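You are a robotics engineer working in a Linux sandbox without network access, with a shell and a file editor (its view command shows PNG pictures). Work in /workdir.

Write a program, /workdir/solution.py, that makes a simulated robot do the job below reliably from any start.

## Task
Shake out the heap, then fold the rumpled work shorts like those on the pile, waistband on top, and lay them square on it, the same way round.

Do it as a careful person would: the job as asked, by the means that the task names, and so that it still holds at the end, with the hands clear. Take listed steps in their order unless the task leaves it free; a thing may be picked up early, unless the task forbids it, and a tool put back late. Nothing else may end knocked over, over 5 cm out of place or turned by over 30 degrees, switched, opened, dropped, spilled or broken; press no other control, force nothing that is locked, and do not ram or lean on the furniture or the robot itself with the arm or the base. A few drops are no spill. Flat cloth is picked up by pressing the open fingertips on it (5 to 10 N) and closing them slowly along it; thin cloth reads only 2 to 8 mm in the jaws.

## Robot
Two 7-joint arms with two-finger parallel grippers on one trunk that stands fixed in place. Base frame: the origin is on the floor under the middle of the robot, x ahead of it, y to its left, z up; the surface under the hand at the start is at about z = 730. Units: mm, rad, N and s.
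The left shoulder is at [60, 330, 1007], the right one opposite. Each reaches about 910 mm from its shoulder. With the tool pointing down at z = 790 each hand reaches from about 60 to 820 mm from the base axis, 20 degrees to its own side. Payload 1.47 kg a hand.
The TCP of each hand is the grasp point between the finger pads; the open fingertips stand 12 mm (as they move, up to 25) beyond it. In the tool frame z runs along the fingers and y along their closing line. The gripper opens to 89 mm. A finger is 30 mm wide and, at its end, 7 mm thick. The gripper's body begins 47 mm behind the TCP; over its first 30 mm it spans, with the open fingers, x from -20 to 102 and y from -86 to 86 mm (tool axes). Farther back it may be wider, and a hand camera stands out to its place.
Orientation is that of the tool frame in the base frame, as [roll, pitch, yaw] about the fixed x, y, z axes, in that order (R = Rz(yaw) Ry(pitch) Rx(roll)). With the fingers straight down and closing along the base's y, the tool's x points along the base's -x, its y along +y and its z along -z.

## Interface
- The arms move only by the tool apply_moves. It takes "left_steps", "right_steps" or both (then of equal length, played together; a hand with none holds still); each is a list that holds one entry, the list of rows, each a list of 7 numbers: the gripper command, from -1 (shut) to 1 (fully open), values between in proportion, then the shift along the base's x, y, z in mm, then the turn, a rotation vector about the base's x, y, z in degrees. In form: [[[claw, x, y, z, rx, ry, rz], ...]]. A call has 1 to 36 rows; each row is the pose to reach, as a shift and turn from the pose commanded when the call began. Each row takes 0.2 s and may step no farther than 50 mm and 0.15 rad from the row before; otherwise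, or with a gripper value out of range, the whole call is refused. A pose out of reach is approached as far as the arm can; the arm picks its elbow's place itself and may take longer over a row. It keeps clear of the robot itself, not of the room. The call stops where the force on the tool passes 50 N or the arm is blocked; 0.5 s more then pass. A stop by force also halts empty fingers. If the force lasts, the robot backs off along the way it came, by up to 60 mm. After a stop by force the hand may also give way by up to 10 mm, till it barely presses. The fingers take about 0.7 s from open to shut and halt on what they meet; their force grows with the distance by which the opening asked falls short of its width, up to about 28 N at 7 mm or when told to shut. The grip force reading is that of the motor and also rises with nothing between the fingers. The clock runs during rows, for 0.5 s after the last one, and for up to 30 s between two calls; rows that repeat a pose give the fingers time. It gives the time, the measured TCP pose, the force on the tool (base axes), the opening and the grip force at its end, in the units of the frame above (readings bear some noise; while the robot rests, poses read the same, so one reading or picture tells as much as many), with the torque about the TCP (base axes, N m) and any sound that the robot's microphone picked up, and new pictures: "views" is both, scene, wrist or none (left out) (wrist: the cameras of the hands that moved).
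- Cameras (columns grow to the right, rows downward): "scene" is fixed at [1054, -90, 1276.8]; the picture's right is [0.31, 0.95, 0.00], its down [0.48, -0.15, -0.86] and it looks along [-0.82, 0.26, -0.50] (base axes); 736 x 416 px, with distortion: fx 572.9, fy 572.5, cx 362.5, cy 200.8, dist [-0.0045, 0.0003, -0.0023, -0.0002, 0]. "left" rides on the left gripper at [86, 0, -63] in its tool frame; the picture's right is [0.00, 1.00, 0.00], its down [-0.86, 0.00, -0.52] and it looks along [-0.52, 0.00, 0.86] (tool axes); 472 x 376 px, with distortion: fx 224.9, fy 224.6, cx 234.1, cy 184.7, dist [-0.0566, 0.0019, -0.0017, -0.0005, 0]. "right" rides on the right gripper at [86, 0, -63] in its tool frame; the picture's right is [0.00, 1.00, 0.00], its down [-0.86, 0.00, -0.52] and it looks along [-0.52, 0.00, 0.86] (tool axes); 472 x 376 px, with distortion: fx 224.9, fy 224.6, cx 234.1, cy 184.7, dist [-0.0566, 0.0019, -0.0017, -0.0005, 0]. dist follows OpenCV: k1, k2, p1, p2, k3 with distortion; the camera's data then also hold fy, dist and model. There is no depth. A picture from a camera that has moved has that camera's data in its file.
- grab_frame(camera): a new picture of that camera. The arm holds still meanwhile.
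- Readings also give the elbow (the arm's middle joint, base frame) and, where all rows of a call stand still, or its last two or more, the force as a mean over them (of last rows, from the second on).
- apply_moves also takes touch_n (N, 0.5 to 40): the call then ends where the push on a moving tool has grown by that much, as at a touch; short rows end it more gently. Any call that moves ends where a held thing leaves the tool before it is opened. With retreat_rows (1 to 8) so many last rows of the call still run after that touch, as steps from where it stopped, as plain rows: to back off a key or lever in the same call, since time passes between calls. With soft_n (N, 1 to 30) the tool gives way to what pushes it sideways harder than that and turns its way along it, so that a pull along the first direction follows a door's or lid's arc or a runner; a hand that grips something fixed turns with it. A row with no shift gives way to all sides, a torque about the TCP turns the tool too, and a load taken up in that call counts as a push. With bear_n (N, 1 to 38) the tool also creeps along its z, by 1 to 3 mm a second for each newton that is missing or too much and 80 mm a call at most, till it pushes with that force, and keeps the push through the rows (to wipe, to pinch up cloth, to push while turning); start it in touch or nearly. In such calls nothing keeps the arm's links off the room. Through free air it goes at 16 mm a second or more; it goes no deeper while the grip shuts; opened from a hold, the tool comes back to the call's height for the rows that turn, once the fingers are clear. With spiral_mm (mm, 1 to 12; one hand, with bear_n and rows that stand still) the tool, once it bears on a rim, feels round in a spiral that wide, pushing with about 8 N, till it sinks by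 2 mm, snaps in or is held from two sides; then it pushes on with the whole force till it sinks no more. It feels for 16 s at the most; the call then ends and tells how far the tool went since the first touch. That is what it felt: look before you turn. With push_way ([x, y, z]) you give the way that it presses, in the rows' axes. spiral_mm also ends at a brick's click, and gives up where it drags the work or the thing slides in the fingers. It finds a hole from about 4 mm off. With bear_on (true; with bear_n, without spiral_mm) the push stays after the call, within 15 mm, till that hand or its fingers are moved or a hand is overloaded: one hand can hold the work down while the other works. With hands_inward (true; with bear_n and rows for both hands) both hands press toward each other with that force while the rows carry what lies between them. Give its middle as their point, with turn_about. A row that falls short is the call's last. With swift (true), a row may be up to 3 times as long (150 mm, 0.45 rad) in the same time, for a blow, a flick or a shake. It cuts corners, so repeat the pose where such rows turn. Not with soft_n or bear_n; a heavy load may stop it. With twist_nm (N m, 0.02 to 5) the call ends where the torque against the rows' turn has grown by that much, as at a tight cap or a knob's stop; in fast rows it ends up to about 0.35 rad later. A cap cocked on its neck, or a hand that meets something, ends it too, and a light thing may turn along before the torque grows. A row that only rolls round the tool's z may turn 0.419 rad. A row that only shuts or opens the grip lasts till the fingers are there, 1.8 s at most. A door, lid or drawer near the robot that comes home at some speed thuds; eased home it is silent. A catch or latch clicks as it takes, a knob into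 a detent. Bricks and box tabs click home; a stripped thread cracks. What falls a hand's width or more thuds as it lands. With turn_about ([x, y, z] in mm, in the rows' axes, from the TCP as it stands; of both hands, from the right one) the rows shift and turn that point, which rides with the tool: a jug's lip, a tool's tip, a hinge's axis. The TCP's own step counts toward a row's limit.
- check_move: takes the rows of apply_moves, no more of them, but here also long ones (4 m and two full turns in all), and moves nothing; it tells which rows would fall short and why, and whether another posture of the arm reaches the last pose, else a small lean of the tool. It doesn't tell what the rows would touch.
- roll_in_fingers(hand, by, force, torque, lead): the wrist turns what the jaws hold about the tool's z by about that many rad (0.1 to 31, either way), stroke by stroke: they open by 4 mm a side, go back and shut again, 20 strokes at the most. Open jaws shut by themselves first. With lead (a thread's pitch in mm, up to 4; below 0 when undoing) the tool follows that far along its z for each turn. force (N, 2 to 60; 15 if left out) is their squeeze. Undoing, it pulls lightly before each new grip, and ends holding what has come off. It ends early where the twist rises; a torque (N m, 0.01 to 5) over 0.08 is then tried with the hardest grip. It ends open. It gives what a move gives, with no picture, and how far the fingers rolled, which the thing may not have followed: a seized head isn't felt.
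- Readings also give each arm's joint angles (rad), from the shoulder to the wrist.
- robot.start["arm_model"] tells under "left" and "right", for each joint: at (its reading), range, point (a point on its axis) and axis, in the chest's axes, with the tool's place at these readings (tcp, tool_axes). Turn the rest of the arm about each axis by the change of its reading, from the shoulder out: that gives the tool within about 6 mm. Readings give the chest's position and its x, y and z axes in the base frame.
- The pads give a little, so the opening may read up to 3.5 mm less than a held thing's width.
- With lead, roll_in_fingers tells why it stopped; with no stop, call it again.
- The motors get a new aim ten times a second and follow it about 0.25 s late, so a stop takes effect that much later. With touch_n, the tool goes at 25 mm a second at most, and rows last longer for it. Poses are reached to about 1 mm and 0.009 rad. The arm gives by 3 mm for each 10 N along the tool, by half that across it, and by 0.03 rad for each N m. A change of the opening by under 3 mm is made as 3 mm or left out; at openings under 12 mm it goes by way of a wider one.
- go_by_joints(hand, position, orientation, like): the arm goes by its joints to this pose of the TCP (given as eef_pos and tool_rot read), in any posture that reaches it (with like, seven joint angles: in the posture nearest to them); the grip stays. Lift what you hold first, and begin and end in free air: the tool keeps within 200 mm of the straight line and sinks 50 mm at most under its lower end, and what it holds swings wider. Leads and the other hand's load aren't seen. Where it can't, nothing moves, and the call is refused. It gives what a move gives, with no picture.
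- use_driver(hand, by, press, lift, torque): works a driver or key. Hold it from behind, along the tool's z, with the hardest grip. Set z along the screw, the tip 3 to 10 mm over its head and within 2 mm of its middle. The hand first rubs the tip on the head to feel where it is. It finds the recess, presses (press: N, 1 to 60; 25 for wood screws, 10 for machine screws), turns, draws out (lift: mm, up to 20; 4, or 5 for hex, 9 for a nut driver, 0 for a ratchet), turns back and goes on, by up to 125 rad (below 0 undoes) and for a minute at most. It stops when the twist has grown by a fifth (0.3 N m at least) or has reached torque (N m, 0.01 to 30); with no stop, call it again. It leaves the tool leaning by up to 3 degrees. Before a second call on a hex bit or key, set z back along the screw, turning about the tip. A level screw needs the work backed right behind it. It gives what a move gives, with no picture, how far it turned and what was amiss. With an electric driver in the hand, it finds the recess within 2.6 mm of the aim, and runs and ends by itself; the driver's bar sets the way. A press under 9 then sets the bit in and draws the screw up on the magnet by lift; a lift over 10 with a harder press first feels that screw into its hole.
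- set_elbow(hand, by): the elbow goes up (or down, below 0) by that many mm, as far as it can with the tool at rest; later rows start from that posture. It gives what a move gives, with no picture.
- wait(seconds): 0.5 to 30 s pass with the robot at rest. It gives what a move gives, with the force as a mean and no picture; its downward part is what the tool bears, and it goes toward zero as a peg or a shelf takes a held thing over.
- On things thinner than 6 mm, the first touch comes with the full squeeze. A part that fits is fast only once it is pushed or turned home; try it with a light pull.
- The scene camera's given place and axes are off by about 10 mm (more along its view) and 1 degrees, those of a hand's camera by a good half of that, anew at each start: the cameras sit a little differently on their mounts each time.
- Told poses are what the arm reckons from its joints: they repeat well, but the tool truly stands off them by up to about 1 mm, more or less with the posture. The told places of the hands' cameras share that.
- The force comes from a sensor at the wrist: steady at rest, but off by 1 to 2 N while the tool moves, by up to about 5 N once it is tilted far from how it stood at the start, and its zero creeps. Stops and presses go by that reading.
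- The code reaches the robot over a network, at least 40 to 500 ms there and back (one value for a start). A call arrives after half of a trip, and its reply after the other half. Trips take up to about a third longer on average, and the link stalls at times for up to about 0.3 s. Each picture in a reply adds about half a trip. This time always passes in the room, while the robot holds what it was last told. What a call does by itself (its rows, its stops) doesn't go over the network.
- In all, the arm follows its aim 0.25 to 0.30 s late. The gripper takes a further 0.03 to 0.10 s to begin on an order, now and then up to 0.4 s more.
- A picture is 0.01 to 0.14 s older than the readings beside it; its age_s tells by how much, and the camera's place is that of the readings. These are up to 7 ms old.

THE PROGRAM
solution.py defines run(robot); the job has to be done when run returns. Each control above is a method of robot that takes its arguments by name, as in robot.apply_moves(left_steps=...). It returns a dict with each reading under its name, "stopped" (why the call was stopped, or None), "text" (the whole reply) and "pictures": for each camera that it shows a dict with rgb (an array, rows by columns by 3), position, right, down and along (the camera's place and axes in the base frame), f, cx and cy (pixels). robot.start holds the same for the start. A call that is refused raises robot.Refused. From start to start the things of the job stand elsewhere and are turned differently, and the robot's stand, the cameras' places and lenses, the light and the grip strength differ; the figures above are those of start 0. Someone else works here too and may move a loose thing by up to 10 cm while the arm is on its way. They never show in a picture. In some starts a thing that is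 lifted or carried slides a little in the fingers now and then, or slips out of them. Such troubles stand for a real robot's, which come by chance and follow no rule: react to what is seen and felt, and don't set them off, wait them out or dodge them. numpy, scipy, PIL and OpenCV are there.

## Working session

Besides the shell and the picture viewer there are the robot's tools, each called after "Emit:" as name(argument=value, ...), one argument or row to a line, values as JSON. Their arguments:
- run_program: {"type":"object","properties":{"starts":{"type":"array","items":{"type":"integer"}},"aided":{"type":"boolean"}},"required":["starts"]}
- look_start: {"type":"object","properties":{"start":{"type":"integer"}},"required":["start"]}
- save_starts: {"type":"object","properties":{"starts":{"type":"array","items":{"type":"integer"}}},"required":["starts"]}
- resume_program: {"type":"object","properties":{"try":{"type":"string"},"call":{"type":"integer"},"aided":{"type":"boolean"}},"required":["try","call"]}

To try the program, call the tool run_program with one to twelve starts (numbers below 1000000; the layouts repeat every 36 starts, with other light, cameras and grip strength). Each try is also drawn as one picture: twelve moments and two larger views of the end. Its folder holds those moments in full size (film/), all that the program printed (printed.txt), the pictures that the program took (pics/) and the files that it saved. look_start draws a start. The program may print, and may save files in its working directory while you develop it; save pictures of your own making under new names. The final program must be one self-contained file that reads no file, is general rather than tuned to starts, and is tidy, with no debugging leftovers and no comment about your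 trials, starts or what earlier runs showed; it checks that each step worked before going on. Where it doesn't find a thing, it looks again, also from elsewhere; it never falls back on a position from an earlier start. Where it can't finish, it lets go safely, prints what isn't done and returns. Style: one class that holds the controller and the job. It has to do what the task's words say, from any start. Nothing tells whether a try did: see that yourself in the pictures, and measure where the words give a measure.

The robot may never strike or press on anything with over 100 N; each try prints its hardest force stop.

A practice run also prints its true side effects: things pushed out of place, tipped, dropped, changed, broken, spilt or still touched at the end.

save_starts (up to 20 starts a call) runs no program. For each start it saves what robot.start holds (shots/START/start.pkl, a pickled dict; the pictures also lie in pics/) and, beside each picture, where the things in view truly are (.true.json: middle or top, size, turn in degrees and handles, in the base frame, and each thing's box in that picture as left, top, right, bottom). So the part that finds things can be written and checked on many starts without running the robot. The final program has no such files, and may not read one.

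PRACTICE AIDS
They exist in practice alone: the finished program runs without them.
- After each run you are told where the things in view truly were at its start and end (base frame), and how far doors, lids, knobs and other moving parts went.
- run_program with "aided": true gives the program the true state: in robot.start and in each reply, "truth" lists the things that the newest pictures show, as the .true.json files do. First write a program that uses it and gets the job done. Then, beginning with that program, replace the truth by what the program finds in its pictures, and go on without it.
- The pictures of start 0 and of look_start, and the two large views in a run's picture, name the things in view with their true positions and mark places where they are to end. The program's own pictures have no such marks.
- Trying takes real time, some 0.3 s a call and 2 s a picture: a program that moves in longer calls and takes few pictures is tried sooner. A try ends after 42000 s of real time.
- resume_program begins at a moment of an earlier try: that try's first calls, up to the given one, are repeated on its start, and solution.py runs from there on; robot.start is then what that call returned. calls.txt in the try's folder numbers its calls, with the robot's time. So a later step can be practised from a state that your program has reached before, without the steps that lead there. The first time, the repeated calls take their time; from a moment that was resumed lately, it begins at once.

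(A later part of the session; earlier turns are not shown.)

```bash
cd /workdir && sed -n 1,420p core.py
```

```text
"""Shakes out a heap of shorts, folds them like those on the pile and lays them on it."""
import cv2
import numpy as np
from scipy import ndimage
from scipy.optimize import least_squares
from scipy.spatial.transform import Rotation

HANDS = ("left", "right")
SIDES = (("left", 1), ("right", -1))
CRAMPED = {"left": 240.0, "right": 340.0}     # least mm from shoulder to wrist; nearer, the elbow swings out
DOWN = np.diag([1.0, -1.0, -1.0])
CELL = 2.0                                    # mm per cell of the map of the table
MAP_X, MAP_Y = np.arange(140, 1020, CELL), np.arange(-260, 1000, CELL)
GRID = np.stack(np.meshgrid(MAP_X, MAP_Y, indexing="ij"), -1)
OPEN, SHUT = 1.0, -1.0
TABLE_NEAR = 225.0
BOARD_HALF, BOARD_TOP, PILE_TOP = 180.0, 12.0, 44.0
HOLD_AT, HOLD_WIDTH = 254.0, 268.0            # mm from the waist's edge to the grips at the cross fold; width there
OVERHANG = 27.0                               # mm that the side seams must stand over the table's edge there
LAY_OVERHANG, SLANT = 18.0, -7.0              # the spread shorts lie aslant, with their side seam along that edge
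NEAR_SPOT = np.array([450.0, 425.0, -12.0])   # where both hands reach the pile
ROUNDS, PATIENCE = 40, 1700.0                 # most steps, and most seconds, to spend on the shorts
INSET, HAND_V, END_U = 26, (126, 134), -103
TAB_WAY, TAB_SHORT = 157, 0
# Outlines in mm. HALF and FLAT: x from the waist's edge (0) to the hems, y from the centre line.
HALF = np.array([(0, 0), (0, 187), (-40, 193), (-70, 207), (-150, 238), (-254, 265), (-350, 287), (-425, 295),
                 (-473, 294), (-467, 42), (-330, 23), (-290, 15), (-283, 0)], float) * [1, -1]
FLAT = np.vstack([HALF[1:], HALF[-2:0:-1] * [1, -1]])
# PACKET: from the middle of folded shorts, x toward the waistband and y toward the centre fold.
PACKET = np.array([(135, 153), (133, -35), (93, -37), (64, -53), (64, -129), (52, -131), (52, -146), (-25, -142),
                   (-105, -129), (-133, -116), (-133, 153)], float)


class Unfinished(Exception):
    """The job can't be finished."""


class Slipped(Exception):
    """The cloth has left a hand that carried it."""


def unit(v):
    v = np.asarray(v, float)
    return v / max(np.linalg.norm(v), 1e-9)


def heading(v):
    return float(np.degrees(np.arctan2(v[1], v[0])))


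def toward(angle):
    return np.array([np.cos(np.radians(angle)), np.sin(np.radians(angle))])


def wrap(angle, period=360.0):
    return (angle + period / 2) % period - period / 2


def cells(points):
    """Row and column in the map of points on the table."""
    return (np.asarray(points, float)[..., :2] - GRID[0, 0]) / CELL


def fill(polygon):
    mask = np.zeros(GRID.shape[:2], np.uint8)
    cv2.fillPoly(mask, [np.round(cells(polygon)[:, ::-1] * 16).astype(np.int32)], 1, shift=4)
    return mask > 0


def outline(mask):
    rims = cv2.findContours(mask.astype(np.uint8), cv2.RETR_EXTERNAL, cv2.CHAIN_APPROX_NONE)[0]
    return max(rims, key=len)[:, 0, ::-1] * CELL + GRID[0, 0]


def placed(points, place):
    """Points of an outline on the table; place is [x, y, turn in degrees]."""
    c, s = toward(place[2])
    return np.asarray(points, float) @ [[c, s], [-s, c]] + place[:2]


def spaced(polygon, step):
    polygon = np.vstack([polygon, polygon[:1]])
    way = np.r_[0, np.cumsum(np.linalg.norm(np.diff(polygon, axis=0), axis=1))]
    return np.column_stack([np.interp(np.arange(0, way[-1], step), way, c) for c in polygon.T])


def distance_to(mask):
    """A function that gives how far points lie outside a silhouette (below 0 inside)."""
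    field = (ndimage.distance_transform_edt(~mask) - ndimage.distance_transform_edt(mask)) * CELL
    field -= np.sign(field) * CELL / 2
    return lambda points: ndimage.map_coordinates(field, cells(np.atleast_2d(points)).T, order=1, mode="nearest")


def fit(shape, mask, turns, edge=-np.inf):
    """Lays an outline on a silhouette; returns its place and how far its points on the table lie outside."""
    points, distance, middle = spaced(shape, 10), distance_to(mask), GRID[mask].mean(0)
    tries = []
    for turn in turns:
        place = np.r_[middle - placed(points.mean(0), [0, 0, turn]), turn]
        for _ in range(3):
            kept = points[placed(points, place)[:, 1] > edge + 12]
            result = least_squares(lambda p: distance(placed(kept, p)), place,
                                   loss="cauchy", f_scale=5, x_scale=[1, 1, 0.25])
            place = result.x
        tries.append(result)
    best = min(tries, key=lambda result: result.cost)
    return best.x, best.fun


def smooth_rim(mask, step=4.0):
    """Evenly spaced points counter-clockwise round a silhouette."""
    rim = ndimage.gaussian_filter1d(outline(mask), 1.5, axis=0, mode="wrap")
    if cv2.contourArea(rim.astype(np.float32), True) < 0:
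        rim = rim[::-1]
    return spaced(rim, step)


def bends(rim, reach=7):
    """How sharply a rim turns at each point (degrees, convex above 0), and the way out there."""
    before, after = rim - np.roll(rim, reach, 0), np.roll(rim, -reach, 0) - rim
    first = np.degrees(np.arctan2(before[:, 1], before[:, 0]))
    turn = wrap(np.degrees(np.arctan2(after[:, 1], after[:, 0])) - first)
    return turn, toward(first + turn / 2 - 90).T


def way_through(mask, a, b):
    """The length of the shortest way between two points that stays in a silhouette, with one bend at the most."""
    distance = distance_to(mask)
    via = np.vstack([a, smooth_rim(mask, 10)])
    parts = np.linspace(0, 1, 30)[:, None, None]
    ways = np.concatenate([end + (via - end) * parts for end in (a, b)])
    outside = distance(ways.reshape(-1, 2)).reshape(-1, len(via)).max(0)
    lengths = np.linalg.norm(via - a, axis=1) + np.linalg.norm(via - b, axis=1)
    return lengths[np.argmin(lengths + 10 * np.maximum(outside, 8))]


class ShortsFolder:
    def __init__(self, robot):
        self.robot = robot
        self.reading = robot.start
        self.model = robot.start["arm_model"]
        self.shoulder = {h: np.add(self.model[h]["point"][0], robot.start["chest position"]) for h in HANDS}
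        self.table = 730.0
        self.edge = None
        self.mount = {h: np.zeros(6) for h in HANDS}
        self.pose = {h: np.r_[self.measured(h), OPEN] for h in HANDS}
        self.pile = None
        self.pile_shape = PACKET
        self.home = None
        self.pictures = []
        self.holding = set()
        self.released = []
        self.history = []

    # ---- Motion. A pose is [x, y, z, yaw, lean x, lean y, grip], its angles in degrees. ----

    @staticmethod
    def rotation(pose):
        lean = Rotation.from_rotvec([-pose[5], pose[4], 0], degrees=True).inv()
        return (lean * Rotation.from_euler("z", pose[3], degrees=True)).as_matrix() @ DOWN

    def measured(self, hand):
        place = np.array(self.reading[hand + "_eef_pos"], float)
        axes = Rotation.from_euler("xyz", self.reading[hand + "_tool_rot"]).as_matrix()
        lean = unit(axes[:2, 2]) * np.degrees(np.arccos(np.clip(-axes[2, 2], -1, 1)))
        upright = self.rotation(np.r_[place, 0, lean]).T @ axes
        roll = np.degrees(self.reading[hand + "_joint angles"][6]) * (1 if hand == "left" else -1)
        guess = heading(place - self.shoulder[hand]) + roll
        return np.r_[place, guess + wrap(-heading(upright[:, 0]) - guess), lean]

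    def wrist_of(self, hand, pose):
        along = self.rotation(pose)[:, 2]
        out = unit(np.r_[(pose[:3] - self.shoulder[hand])[:2], 0])
        return pose[:3] - 247 * along - 76 * unit(np.cross(np.cross(out, [0, 0, 1]), along))

    def stretch_of(self, hand, pose):
        return np.linalg.norm(self.wrist_of(hand, pose) - self.shoulder[hand])

    def clearance(self, poses):
        """The least gap between the two arms, each taken as a chain of balls."""
        balls = []
        for hand, pose in poses.items():
            shoulder, wrist, axes = self.shoulder[hand], self.wrist_of(hand, pose), self.rotation(pose)
            span, way = min(np.linalg.norm(wrist - shoulder), 648), unit(wrist - shoulder)
            ahead = (298 ** 2 - 351 ** 2 + span ** 2) / (2 * span)
            elbow = shoulder + ahead * way + np.sqrt(298 ** 2 - ahead ** 2) * unit([0, 0, 1] - way[2] * way)
            chain = np.vstack([np.linspace(a, b, 6) for a, b in (
                (shoulder, elbow), (elbow, wrist), (pose[:3] - 247 * axes[:, 2], pose[:3] - 120 * axes[:, 2]))])
            hand_balls = pose[:3] + np.array([(0, 45, -65), (0, -45, -65), (100, 0, -75)]) @ axes.T
            balls.append((np.vstack([chain, hand_balls]), np.r_[np.full(len(chain), 50), 38, 38, 38]))
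        (a, size_a), (b, size_b) = balls
        return (np.linalg.norm(a[:, None] - b, axis=2) - size_a[:, None] - size_b).min()

    def at(self, hand, place, yaw=None, grip=None, way=None):
        """A pose that leans (along way, else along the arm) no more than the arm needs to reach it with ease."""
        now = self.pose[hand]
        pose = np.r_[place, now[3] if yaw is None else yaw, 0, 0, now[6] if grip is None else grip]
        out = unit((pose[:3] - self.shoulder[hand])[:2]) if way is None else way
        options = []
        for lean in np.arange(-30, 1, 2.0) if self.stretch_of(hand, pose) < CRAMPED[hand] else np.arange(0, 92, 2.0):
            pose[4:6] = lean * out
            span = self.stretch_of(hand, pose)
            options.append((max(span - 615, 0) + max(CRAMPED[hand] - span, 0) + 0.3 * abs(lean), lean))
        pose[4:6] = min(options)[1] * out
        return pose

    def play(self, rows, **options):
        """Plays rows {hand: pose} in one call. Returns False if the call was stopped."""
        steps = {}
        for hand in rows[0]:
            start, back = self.pose[hand], self.rotation(self.pose[hand]).T
            steps[hand + "_steps"] = [[
                [float(np.clip(pose[6], -1, 1)), *(pose[:3] - start[:3]).tolist(),
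                 *Rotation.from_matrix(self.rotation(pose) @ back).as_rotvec(degrees=True).tolist()]
                for pose in (row[hand] for row in rows)]]
        self.reading = self.robot.apply_moves(**steps, **options)
        stopped, text = self.reading["stopped"], self.reading["text"]
        for hand, pose in rows[-1].items():
            self.pose[hand], real = pose.copy(), self.measured(hand)
            if stopped or "out of reach" in text or "bear_n" in options or np.linalg.norm(real[:3] - pose[:3]) > 8:
                self.pose[hand][:6] = real
        if "right" in rows[0] and self.reading["right_elbow"][1] < -440:
            self.reading = dict(self.robot.set_elbow(hand="right", by=300), pictures=self.reading.get("pictures"))
        self.holding = {h for h in self.holding if self.pose[h][6] == SHUT}
        lost = {h for h in self.holding if not self.holds(h) or f"({h} hand): the held thing left" in text}
        if lost:
            self.holding -= lost
            raise Slipped
        return not stopped

    def move(self, *legs, step=48.0, views="none", **options):
        """Goes through legs {hand: pose, "rows": least number of rows} on straight lines."""
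        turn = 25.0 if options.get("swift") else 8.0
        now, rows = {h: self.pose[h] for h in HANDS if any(h in leg for leg in legs)}, []
        for leg in legs:
            change = {h: leg.get(h, now[h]) - now[h] for h in now}
            count = max(max(np.linalg.norm(d[:3]) / step, (abs(d[3]) + np.linalg.norm(d[4:6])) / turn)
                        for d in change.values())
            count = max(int(np.ceil(count - 1e-6)), leg.get("rows", 1))
            rows += [{h: now[h] + change[h] * (i + 1) / count for h in now} for i in range(count - 1)]
            now = {h: leg.get(h, now[h]) for h in now}
            rows.append(now)
        if len(rows) <= 36:
            return self.play(rows, views=views, **options)
        return self.play(rows[:36], views="none", **options) and self.move(*rows[36:], step=step, views=views, **options)

    def shifted(self, hand, by=(0, 0, 0), grip=None):
        pose = self.pose[hand].copy()
        pose[:3] += by
        if grip is not None:
            pose[6] = grip
        return pose

    def rest_pose(self, hand):
        return self.at(hand, [480, 480, 1100] if hand == "left" else [480, -260, 1050], 0, OPEN)

    def straighten(self, hand):
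        """Brings the elbow into the upright plane of the arm."""
        pose = self.pose[hand]
        side = 1 if hand == "left" else -1
        bearing = heading(pose[:3] - self.shoulder[hand])
        like = list(self.reading[hand + "_joint angles"])
        if abs(like[2]) < 0.35:
            return
        like[0], like[2], like[4] = -side * np.radians(bearing), 0.0, 0.0
        like[6] = side * np.radians(pose[3] - bearing)
        try:
            self.reading = self.robot.go_by_joints(
                hand=hand, position=pose[:3].tolist(), like=[float(q) for q in like],
                orientation=Rotation.from_matrix(self.rotation(pose)).as_euler("xyz").tolist())
        except self.robot.Refused:
            return
        self.pose[hand][:6] = self.measured(hand)

    def rest(self):
        self.move({h: self.rest_pose(h) for h in HANDS})
        for hand in HANDS:
            self.straighten(hand)

    # ---- Cameras ----

    def eye(self, place, yaw=0.0, lean=(25, 0)):
        """The pose that puts the hand's camera at this place."""
        pose = np.r_[place, yaw, lean, OPEN]
        pose[:3] -= self.rotation(pose) @ [86, 0, -63]
        return pose

    def look(self, **poses):
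        self.move(poses, {"rows": 2}, views="wrist")
        pictures = self.reading.get("pictures") or {}
        return {h: dict(pictures[h] if h in pictures else self.robot.grab_frame(camera=h)["pictures"][h], hand=h)
                for h in poses}

    def frame(self, picture, mount=None):
        """The camera's true place and axes."""
        mount = self.mount[picture["hand"]] if mount is None else mount
        axes = np.column_stack([picture["right"], picture["down"], picture["along"]])
        return picture["position"] + axes @ mount[:3], axes @ Rotation.from_rotvec(mount[3:] / 1000).as_matrix()

    def project(self, picture, points):
        place, axes = self.frame(picture)
        local = (points - place) @ axes
        x, y = np.moveaxis(local[..., :2] / np.maximum(local[..., 2:], 1), -1, 0)
        k1, k2, p1, p2, k3 = picture["dist"]
        r2 = np.minimum(x * x + y * y, 4)
        gain = 1 + r2 * (k1 + r2 * (k2 + r2 * k3))
        u = picture["f"] * (x * gain + 2 * p1 * x * y + p2 * (r2 + 2 * x * x)) + picture["cx"]
        v = picture["fy"] * (y * gain + p1 * (r2 + 2 * y * y) + 2 * p2 * x * y) + picture["cy"]
        return u.astype(np.float32), v.astype(np.float32)

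    @staticmethod
    def clear_of_fingers(picture):
        height, width = picture["rgb"].shape[:2]
        mask = np.zeros((height, width), np.uint8)
        mask[2:int(0.53 * height), 2:-2] = 255
        mask[2:int(0.86 * height), int(0.39 * width):int(0.61 * width)] = 255
        return mask

    def calibrate(self, pictures):
        """Finds how a camera sits on its mount from features seen in several of its pictures.

        Returns the places of those features."""
        sift, found = cv2.SIFT_create(contrastThreshold=0.008), []
        for pic in pictures:
            grey = cv2.createCLAHE(2.0, (4, 4)).apply(cv2.cvtColor(pic["rgb"], cv2.COLOR_RGB2GRAY))
            keys, marks = sift.detectAndCompute(grey, self.clear_of_fingers(pic))
            if len(keys) < 2:
                return np.zeros((0, 3))
            lens = np.array([[pic["f"], 0, pic["cx"]], [0, pic["fy"], pic["cy"]], [0, 0, 1]])
            flat = cv2.undistortPoints(np.array([[k.pt] for k in keys]), lens, np.array(pic["dist"], float))
            found.append((np.c_[flat[:, 0], np.ones(len(keys))], marks))
        pairs = np.array([(i, j, *found[i][0][a.queryIdx], *found[j][0][a.trainIdx])
                          for i in range(len(found)) for j in range(i)
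                          for a, b in cv2.BFMatcher().knnMatch(found[i][1], found[j][1], k=2)
                          if a.distance < 0.8 * b.distance])
        if len(pairs) < 20:
            return np.zeros((0, 3))

        def cross(mount, pairs):
            places, axes = map(np.array, zip(*(self.frame(pic, mount) for pic in pictures)))
            i, j = pairs[:, :2].astype(int).T
            a, b = np.einsum("nij,nj->ni", axes[i], pairs[:, 2:5]), np.einsum("nij,nj->ni", axes[j], pairs[:, 5:])
            normal, base = np.cross(a, b), places[j] - places[i]
            size = (normal ** 2).sum(1) + 1e-12
            far_a, far_b = ((np.cross(base, d) * normal).sum(1) / size for d in (b, a))
            miss = (base * normal).sum(1) / np.sqrt(size) / np.hypot(far_a, far_b) * pictures[0]["f"]
            return miss, places[i] + a * far_a[:, None], np.minimum(far_a, far_b)

        mount = np.zeros(6)
        for limit in (12, 3, 1.2):
            miss, points, far = cross(mount, pairs)
            good = (abs(miss) < limit) & (far > 150) & (points[:, 2] > -100)
            mount = least_squares(lambda m: np.r_[cross(m, pairs[good])[0], m / 20], mount,
                                  loss="cauchy", f_scale=limit / 3).x
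        self.mount[pictures[0]["hand"]] = mount
        return cross(mount, pairs[good])[1]

    def top_view(self, picture, height):
        """The picture's colours on a level plane over the map, and where it shows them."""
        u, v = self.project(picture, np.dstack([GRID, np.full(GRID.shape[:2], height)]))
        colour = cv2.remap(picture["rgb"].astype(np.float32), u, v, cv2.INTER_LINEAR)
        return colour, cv2.remap(self.clear_of_fingers(picture), u, v, cv2.INTER_NEAREST) > 0

    @staticmethod
    def blueness(colour):
        return np.log((colour[..., 2] + 6) / (colour[..., 0] + 6))

    def cloth_map(self, pictures, height, skip_pile=True):
        """The cells in which every picture that shows them shows cloth."""
        least = np.full(GRID.shape[:2], np.inf)
        for pic in pictures:
            colour, shown = self.top_view(pic, height)
            if skip_pile:
                place = self.frame(pic)[0]
                rim = placed(PACKET, self.pile)
                shadow = np.vstack([place[:2] + (rim - place[:2]) * (place[2] - height) / (place[2] - z)
                                    for z in (self.table + 10, self.table + 48)])
                hull = cv2.convexHull(shadow.astype(np.float32))[:, 0]
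                shown &= ~ndimage.binary_dilation(fill(hull), iterations=3)
            value = self.blueness(cv2.GaussianBlur(colour, (0, 0), 0.8)) - self.blue_level(pic)
            least = np.where(shown, np.minimum(least, value), least)
        return ndimage.binary_opening(np.isfinite(least) & (least > 0), iterations=2)

    def blue_level(self, picture):
        """The blueness that parts the cloth from the wood in this picture."""
        colour, shown = self.top_view(picture, self.table)
        values = self.blueness(colour)[shown & (GRID[..., 0] > 240) & (GRID[..., 1] > -60)]
        wood, cloth = np.percentile(values, [10, 99])
        for _ in range(3):
            middle = (wood + cloth) / 2
            wood, cloth = np.median(values[values <= middle]), np.median(values[values >= middle])
        return wood + max(0.6 * (cloth - wood), 0.4)

    @staticmethod
    def blobs(mask, least=4000):
        labels, count = ndimage.label(mask)
        parts = [labels == i + 1 for i in range(count)]
        parts = [ndimage.binary_fill_holes(p) for p in parts if p.sum() * CELL ** 2 > least]
        return sorted(parts, key=np.sum, reverse=True)

    def get_bearings(self):
        """Calibrates both hand cameras and finds the table's height and the pile."""
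        self.move({h: self.at(h, [self.pose[h][0], 400 if h == "left" else -180, 1080]) for h in HANDS})
        self.rest()
        views = [self.look(left=self.eye(*a), right=self.eye(*b)) for a, b in (
            (([560, 620, 1180], 0, (25, 0)), ([560, -20, 1180], 20, (18, 15))),
            (([540, 640, 1100], 60, (20, 5)), ([540, -20, 1100], 80, (10, 25))),
            (([620, 440, 1150], -60, (10, -10)), ([580, -20, 1130], -30, (12, 5))),
            (([700, 520, 1100], 0, (0, 5)), ([680, -80, 1100], 20, (-5, 20))),
            (([580, 380, 1200], -10, (35, 5)), ([580, -150, 1150], 30, (25, 30))))]
        points = np.vstack([self.calibrate([v[h] for v in views]) for h in HANDS])
        near = points[(points[:, 0] > 260) & (points[:, 1] > -50) & (abs(points[:, 2] - self.table) < 25), 2]
        if len(near) >= 5:
            likeliest = max(near, key=lambda z: (abs(near - z) < 3).sum())
            self.table = float(np.median(near[abs(near - likeliest) < 4]))
        self.rest()
        self.find_pile()
        self.home = self.pile.copy()

    def view_pile(self, height):
```

```bash
cd /workdir && sed -n 420,800p core.py
```

```text
    def view_pile(self, height):
        """The silhouettes of the pile and of other cloth in view; it is looked for near, then farther off."""
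        middle = np.array([540.0, 620.0]) if self.pile is None else self.pile[:2]
        for shift in ((0, 0), (0, 120), (0, -120)):
            self.pictures = [self.look(left=self.eye([*(middle + shift + aside), self.table + 450], 0, lean))["left"]
                             for aside, lean in (((0, 40), (22, 0)), ((110, -60), (8, 10)))]
            parts = self.blobs(self.cloth_map(self.pictures, self.table + height, skip_pile=False), 30000)
            if parts:
                return sorted(parts, key=lambda part: -GRID[part][:, 1].mean())
        raise Unfinished("the pile is not to be seen")

    def find_pile(self):
        """Finds where the pile lies and how it is turned, unless its outline is unclear."""
        mask = self.view_pile(PILE_TOP + (-6 if self.pile_shape is PACKET else 14))[0]
        place, misfit = fit(self.pile_shape, mask, range(-45, 46, 15))
        if self.pile is None or np.percentile(abs(misfit), 75) < 7:
            self.pile = place

    def floor(self, point):
        """The height of what lies under the cloth at this point: table, board or pile."""
        u, v = placed(point - self.pile[:2], [0, 0, -self.pile[2]])
        if abs(u) < 160 and abs(v) < 180:
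            return self.table + PILE_TOP
        return self.table + (BOARD_TOP if max(abs(u - 4), abs(v - 5)) < BOARD_HALF + 20 else 0)

    def free_width(self):
        """How far to the left the table is free of the board."""
        return placed(np.array([(1, -1), (-1, -1)]) * BOARD_HALF + (4, 5), self.pile)[:, 1].min()

    def find_edge(self):
        """The y of the table's right edge, as the sharpest line along x that all pictures agree on."""
        xs, ys = np.arange(260, 800, 6.0), np.arange(-180, 20, 1.0)
        points, scores = np.stack(np.broadcast_arrays(xs[:, None], ys, self.table), -1), []
        for pic in self.pictures:
            u, v = self.project(pic, points)
            colour = np.log(cv2.remap(pic["rgb"].astype(np.float32), u, v, cv2.INTER_LINEAR) + 8)
            shown = cv2.remap(self.clear_of_fingers(pic), u, v, cv2.INTER_NEAREST).all(1)
            change = np.linalg.norm(ndimage.gaussian_filter1d(colour, 1.5, axis=1, order=1), axis=2)
            scores.append(np.median(change[shown], 0))
        return ys[np.argmax(np.min(scores, 0))]

    def survey(self):
        """Looks at the free part of the table from above. Returns the shorts' silhouette, or None."""
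        self.move({h: self.at(h, np.r_[self.pose[h][:2], max(self.pose[h][2], self.table + 150)]) for h in HANDS})
        self.move({"right": self.rest_pose("right")})
        self.straighten("right")
        for views in ((([620, 180, 1230], (22, -5)), ([420, 180, 1230], (10, -5))),
                      (([720, 80, 1180], (30, -10)), ([520, 420, 1230], (15, 0)))):
            self.pictures = [self.look(left=self.eye(place, 0, lean))["left"] for place, lean in views]
            self.straighten("left")
            if self.edge is None:
                self.edge = self.find_edge()
            parts = self.blobs(self.cloth_map(self.pictures, self.table + 6), 12000)
            if parts:
                return parts[0]
        return None

    def feel_table(self, mask):
        """Touches a bare spot of the table to learn its height."""
        spots = np.array([(x, y) for x in (320, 520, 700) for y in (40, 180, 320)], float)
        spot = spots[np.argmax(distance_to(mask)(spots))]
        low, high = (self.stance("left", spot, 0, 0, self.table + height, turns=[0])[0] for height in (-15, 25))
        self.move({"left": self.at("left", high[:3] + (0, 0, 150), 0, SHUT)}, {"left": high})
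        if not self.move({"left": low}, step=2.5, touch_n=4):
            self.table = self.pose["left"][2] + 24 * self.rotation(self.pose["left"])[2, 2]
        self.move({"left": self.shifted("left", (0, 0, 170))})

    def trace_seam(self, start, along, inward, length, height):
        """Follows the thin dark line under the waistband, whose upper edge sets out from start.

        Returns how clear it is and its points."""
        steps, depths = np.arange(0, length, 4.0), np.arange(-20, 104, 2.0)
        points = start + steps[:, None, None] * along + depths[:, None] * inward
        dark = np.zeros((len(steps), len(depths) - 6))
        for pic in self.pictures:
            u, v = self.project(pic, np.dstack([points, np.full(points.shape[:2], height)]))
            shade = cv2.remap(np.log(pic["rgb"].mean(2) + 5).astype(np.float32), u, v, cv2.INTER_CUBIC)
            shown = cv2.remap(self.clear_of_fingers(pic), u, v, cv2.INTER_NEAREST)[:, 3:-3] > 0
            line = np.minimum(shade[:, :-6], shade[:, 6:]) - shade[:, 3:-3] - 0.5 * abs(shade[:, :-6] - shade[:, 6:])
            dark = np.maximum(dark, shown * ndimage.median_filter(ndimage.maximum_filter1d(line, 2, axis=1), (5, 1)))
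        score = np.clip(dark / 0.035, 0, 2) - 1
        score[0] -= 1e3 * (abs(depths[3:-3] - 42) > 14)
        for row, last in zip(score[1:], score):
            row += np.maximum(last, ndimage.maximum_filter1d(last, 3) - 1)
        end, depth = np.unravel_index(np.argmax(score), score.shape)
        seam = []
        for step in range(end, -1, -1):
            if seam:
                depth = np.argmax(score[step] - np.abs(np.arange(score.shape[1]) - depth) ** 10.0)
            seam.insert(0, points[step, depth + 3])
        return score.max(), np.array(seam)

    @staticmethod
    def tips(rim):
        """Indices of a rim's convex corners."""
        turn = bends(rim)[0]
        return np.flatnonzero((turn > 30) & (turn == ndimage.maximum_filter1d(turn, 13, mode="wrap")))

    def waistband(self, mask):
        """The waistband's upper edge, from a corner on as far as it shows: (points, way inward, whether whole)."""
        rim, distance = smooth_rim(mask), distance_to(mask)
        tips, options = self.tips(rim), [(18, None, None, False)]
        for tip in tips:
            for side in (1, -1):
                run = rim[(tip + side * np.arange(8, 38)) % len(rim)]
                along = unit(run[-1] - run[0])
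                inward = side * np.array([-along[1], along[0]])
                if abs((run - run[0]) @ inward).max() > 12:
                    continue
                start = run.mean(0) + ((rim[tip] - run.mean(0)) @ along) * along
                score, seam = self.trace_seam(start, along, inward, 440, self.table + 8)
                if 45 < len(seam) < 105 and abs(distance(seam[14:36]) + 47).max() < 22:
                    edge = seam - 42 * inward
                    edge[0] = rim[tip]
                    last = min(rim[tips], key=lambda point: np.linalg.norm(point - edge[-1]))
                    whole = 335 < np.linalg.norm(last - edge[0]) < 410 and abs((last - edge[-1]) @ inward) < 32 \
                        and np.linalg.norm(last - edge[-1]) < 90
                    if whole:
                        edge[-1] = last
                    options.append((score + 20 * whole, edge, inward, whole))
        return max(options, key=lambda option: option[0])[1:]

    # ---- Handling cloth ----

    def on_table(self, point):
        return point[0] > TABLE_NEAR + 20 and point[1] > self.edge + 20 and self.floor(point) < self.table + 20

    def tipped(self, tip, yaw, lean=(0, 0), grip=SHUT):
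        """The pose that has the middle of the fingertips at this place."""
        pose = np.r_[tip, yaw, lean, grip]
        pose[:3] -= (12 if grip == OPEN else 24) * self.rotation(pose)[:, 2]
        return pose

    def stance(self, hand, point, yaw, slack=60, height=None, grip=SHUT, turns=range(-3, 4), least_lean=-20):
        """A pose with both fingertips level on a point, as near the yaw or its opposite as the arm can; its cost."""
        bearing = heading(point - self.shoulder[hand][:2])
        height = self.floor(point) if height is None else height
        options = [(1e4, None)]
        for off in np.arange(-slack, slack + 1, 7.5):
            for turn in yaw + off + 180 * np.array(turns):
                for lean in np.arange(least_lean, 46, 5.0) if abs(turn - bearing) < 150 else ():
                    pose = self.tipped([*point, height + 12 * abs(toward(lean)[1])], turn, lean * toward(turn), grip)
                    span = self.stretch_of(hand, pose)
                    if span < 640:
                        options.append((0.5 * abs(off) + 0.6 * abs(lean) + 0.05 * abs(turn - bearing)
                                        + max(span - 625, 0) + 0.5 * max(CRAMPED[hand] - span, 0), pose))
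        return min(options, key=lambda option: option[0])[::-1]

    def closing_way(self, pose, out):
        """The level direction of the closing line, on the side of out; zero where it runs across that."""
        way = self.rotation(pose)[:2, 1]
        share = 0 if out is None else way @ out
        return np.r_[way * np.sign(share) * (abs(share) > 0.5), 0]

    def pinch(self, poses, outs=None, opening=60.0, clear=100.0, press=7.0):
        """Presses the open fingers on the cloth, shuts them and lifts a little. Returns True if all hands hold it.

        With ways out of the cloth, the inner finger stays at the pose and the outer one comes to it."""
        slide = {h: self.closing_way(p, outs and outs[h]) * opening / 2 for h, p in poses.items()}

        def over(height):
            return {h: np.r_[p[:3] + slide[h] + (0, 0, height), p[3:6], opening / 44.5 - 1] for h, p in poses.items()}
        high = {h: self.at(h, p[:3] + [0, 0, 60], p[3], p[6]) for h, p in over(clear).items()}
        self.move(high, over(clear))
        idle = self.pushes(poses)
        press += max(idle.mean(), 0)
        if self.move(over(12)):
            for _ in range(4):
                self.move({h: self.shifted(h) for h in poses}, {"rows": 3}, bear_n=press)
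                if (self.pushes(poses) - idle).min() > 2.5:
                    break
            shut = {h: self.shifted(h, -slide[h], SHUT) for h in poses}
            for _ in range(2):
                if self.move(dict(shut, rows=5), {"rows": 2}, bear_n=press):
                    break
            self.move({h: self.shifted(h, (0, 0, 25)) for h in poses})
            if self.holds(*poses):
                self.holding = set(poses)
                return True
        self.let_go(poses)
        return False

    def pushes(self, hands):
        """The force that each hand reads against its fingertips."""
        return np.array([-self.rotation(self.pose[h])[:, 2] @ self.reading[h + "_wrist_force"] for h in hands])

    def holds(self, *hands):
        return all(self.pose[h][6] == SHUT and self.reading[h + "_width"] > 0.8 for h in hands)

    def let_go(self, hands):
        """Opens the fingers, draws them back and lifts the hands clear."""
        self.holding -= set(hands)
        self.released = [self.pose[h][:2] for h in hands]
        back = {h: self.shifted(h, -60 * self.rotation(self.pose[h])[:, 2], 0.0) for h in hands}
        self.move(dict({h: self.shifted(h, grip=0.0) for h in hands}, rows=2), {"rows": 1})
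        self.move(back, {h: self.at(h, np.r_[p[:2], max(p[2], self.table + 200)], grip=0.0) for h, p in back.items()})

    def smooth_out(self, outs, opening=45.0, press=3.0):
        """Lets go at the table, the outer finger of each hand stroking the pinched edge out of its pleat."""
        slide = {h: self.closing_way(self.pose[h], out) * opening / 2 for h, out in outs.items()}
        press += max(self.pushes(outs).mean(), 0)
        self.move({h: self.shifted(h) for h in outs}, {"rows": 1}, bear_n=press)
        self.move(dict({h: self.shifted(h, slide[h], opening / 44.5 - 1) for h in outs}, rows=4), {"rows": 1},
                  bear_n=press)
        self.released = [self.pose[h][:2] for h in outs]
        self.move({h: self.shifted(h, (0, 0, 8)) for h in outs}, {"rows": 2},
                  {h: self.shifted(h, (0, 0, 50)) for h in outs})

    def shake(self, hands, size=110):
        """Shakes what the hands hold up and down and to and fro."""
        legs = [{h: self.shifted(h, size * np.array(by)) for h in hands}
                for by in ((0, 0, -1), (0, 0, 0), (0, 0, -1), (0, 0, 0), (0.55, 0, -0.2), (-0.3, 0, 0), (0, 0, 0))]
        self.move(*legs, {"rows": 2}, step=140, swift=True)

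    def carry(self, *stations, step=48.0, way=None, **options):
        """Moves through stations {hand: (place, yaw)}, leaning the hands on the way as their reach asks."""
        now = {h: self.pose[h][:4] for h in stations[0]}
        legs = []
        for station in stations:
            goal = {h: np.r_[place, now[h][3] if yaw is None else yaw] for h, (place, yaw) in station.items()}
            count = int(np.ceil(max(np.linalg.norm((goal[h] - now[h])[:3]) for h in now) / (2.9 * step) + 1e-6))
            for i in range(count):
                between = {h: now[h] + (goal[h] - now[h]) * (i + 1) / count for h in now}
                legs.append({h: self.at(h, p[:3], p[3], way=way) for h, p in between.items()})
            now = goal
        return self.move(*legs, step=step, **options)

    # ---- The board under the pile ----

    def plan_push(self, way, length, turn, aside, mask):
        """Poses of the left hand for a push at aside mm from an edge's middle, or None if it can't be made."""
        start = np.r_[placed([4, 5], self.pile), self.pile[2] + way]

        def station(part, gap=0.0):
            angle = turn * part
            middle = start[:2] + length * part * np.sinc(angle / 360) * toward(start[2] + angle / 2)
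            return placed([-BOARD_HALF - 14 - gap, aside], [*middle, start[2] + angle]), start[2] + angle

        stations = [station(0, 24)] + [station(part) for part in np.linspace(0, 1, int(length / 60) + 2)]
        stations.append(station(1, 12))
        point, angle = stations[0]
        if mask is not None and distance_to(mask)(placed([(0, -50), (0, 50)], [*point, angle])).min() < 28:
            return None
        plans = [[self.stance("left", point, angle, 0, self.table + 4, OPEN, [k], -20 if k % 2 else 20)
                  for point, angle in stations] for k in range(-3, 3)]
        poses, costs = zip(*min(plans, key=lambda plan: sum(cost for _, cost in plan)))
        return poses if sum(costs) < 1e4 else None

    def push_board(self, way, length, turn, mask):
        """Slides the board along one of its axes with the open left fingers, turning it on the way."""
        lever = -135 ** 2 * np.radians(1) / length        # mm off the middle for each degree of turn
        for aside in sorted(np.arange(-130, 131, 20.0), key=lambda aside: abs(aside - lever * turn)):
            forced = (aside - np.clip(aside - lever * turn, -30, 30)) / lever
            part = min(1, 14 / max(abs(forced - turn), 1))
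            poses = self.plan_push(way, length * part, forced * part, aside, mask)
            if poses:
                break
        else:
            return False
        for back in (0, 22):
            start = poses[0] - np.r_[back * toward(self.pile[2] + way), np.zeros(5)]
            high, low = (start + [0, 0, height, 0, 0, 0, 0] for height in (130, 48))
            self.move({"left": self.at("left", high[:3] + [0, 0, 60], high[3], OPEN)}, {"left": high}, {"left": low})
            if self.move({"left": start}, touch_n=5) or self.pose["left"][2] < start[2] + 5:
                if self.move(*({"left": pose} for pose in poses[1:]), step=20):
                    self.pile += part * np.r_[length * toward(self.pile[2] + way + forced * part / 2), forced]
                break
        self.move({"left": self.shifted("left", (0, 0, 130))})
        self.find_pile()
        return True

    def move_board(self, goal, tolerance, mask=None):
        """Slides the board till the pile lies at goal [x, y, turn]."""
        for _ in range(8):
            turn = goal[2] - self.pile[2]
            u, v = placed(goal[:2] - self.pile[:2], [0, 0, -self.pile[2] - turn / 2])
            if max(abs(u), abs(v)) < tolerance and abs(turn) < tolerance / 2.5:
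                return True
            pushes = [(90 if v > 0 else -90, abs(v)), (0 if u > 0 else 180, abs(u))]
            pushes = [push for push in pushes if push[1] > tolerance] or [max(pushes, key=lambda push: push[1])]
            for way, length in pushes:
                share = turn * length / sum(push[1] for push in pushes)
                if self.push_board(way, max(length, abs(share) / 0.37), share, mask):
                    break
            else:
                return False
        return False

    def check_pile(self):
        """Looks whether someone has moved the pile; the place where it belongs then moves with it."""
        before = self.pile
        self.find_pile()
        if np.linalg.norm((self.pile - before)[:2]) > 35:
            self.home += self.pile - before

    def has_room(self):
        return self.free_width() > self.edge + 545

    def make_room(self, mask=None):
        """Slides the board to the left if the spread shorts would reach it. Returns True if it pushed."""
        rim = spaced(placed(PACKET, self.pile), 10)
        if self.has_room() or mask is not None and distance_to(mask)(rim).min() < 30:
            return False
        length = max(self.edge + 775 - self.pile[1], 30)
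        return self.push_board(90, length, np.clip(-self.pile[2], -0.3 * length, 0.3 * length), mask)

    # ---- Shaking out ----

    def tip_grips(self, mask):
        """Places to pinch at the silhouette's corners: (point, direction out of the cloth, sharpness)."""
        rim = smooth_rim(mask)
        turn, out = bends(rim)
        grips = []
        for index in self.tips(rim):
            for inset in (22, 35, 50, 70):
                point = rim[index] - inset * out[index]
                if self.on_table(point):
                    grips.append((point, heading(out[index]), turn[index] - 1.5 * (inset - 22)))
                    break
        return grips

    def hang_by_one(self, mask):
        """Lifts the shorts by the corner that hung lowest, shakes them and draws them out over the table."""
        origin = self.released[0] if len(self.released) == 1 else GRID[mask].mean(0)
        options = [(1e3, None)]
        for point, out, sharpness in self.tip_grips(mask):
            pose, cost = self.stance("left", point, out)
            options.append((cost - np.linalg.norm(point - origin) - 0.2 * sharpness, pose))
        pose = min(options, key=lambda option: option[0])[1]
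        if pose is None:
            inner = GRID[ndimage.binary_erosion(mask, iterations=12)]
            if len(inner):
                pose = self.stance("left", inner[np.argmin(np.linalg.norm(inner - (480, 180), axis=1))], 0, 90)[0]
        if pose is None:
            raise Unfinished("the shorts lie out of reach")
        if self.pinch({"left": pose}, opening=70, clear=140):
            self.shake_and_draw_out()

    def shake_and_draw_out(self):
        """Shakes what the left hand holds and draws it out over the table."""
        side = np.clip(self.free_width() - 110, 110, 420)
        self.carry({"left": ([*self.pose["left"][:2], self.pose["left"][2] + 180], None)},
                   {"left": ([600, min(side, 200), self.table + 670], 0)})
        self.shake(["left"])
        self.carry({"left": ([800, side, self.table + 600], None)}, {"left": ([760, side - 30, self.table + 430], None)},
                   {"left": ([310, 50, self.table + 50], None)})
        self.let_go(["left"])

    def put_down(self):
        """Clears the empty hands away and lays what a hand still holds on the free part of the table."""
        empty = [h for h in HANDS if h not in self.holding]
        try:
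            if empty:
                self.let_go(empty)
                self.move({h: self.rest_pose(h) for h in empty})
            self.released = []
            if len(self.holding) == 2:
                self.lay_toward_robot(np.linalg.norm((self.pose["left"] - self.pose["right"])[:2]))
            for hand in list(self.holding):
                rise = np.r_[self.pose[hand][:2], max(self.pose[hand][2], self.table + 400)]
                self.carry({hand: (rise, None)}, *({hand: ([x, 90, self.table + height], 20)}
                                                   for x, height in ((620, 560), (760, 440), (480, 60))))
                self.let_go([hand])
        except Slipped:
            self.put_down()

    def plan_pair(self, points, yaws):
        """Plans a pinch at two points, the left hand's first: (cost, poses, swing that brings them abreast)."""
        swing = wrap(90 - heading(points[0] - points[1]))
        poses, cost = {}, 0.5 * abs(swing)
        for hand, point, yaw in zip(HANDS, points, yaws):
            poses[hand], price = self.stance(hand, point, wrap(yaw, 180))
            cost += price
        if cost < 1e3 and abs(swing) < 125 and self.clearance(poses) > 15:
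            return cost, poses, swing
        return np.inf, None, None

    def lift_pair(self, poses, swing, widest, yaws=None):
        """Brings two pinched places up abreast, draws the cloth between them taut and shakes it. Returns the gap."""
        swung = {h: np.clip(poses[h][3] + swing, -110, 135) for h in HANDS}
        yaws = swung if yaws is None else {h: np.clip(swung[h] + wrap(yaws[h] - swung[h], 180), -135, 135) for h in HANDS}
```

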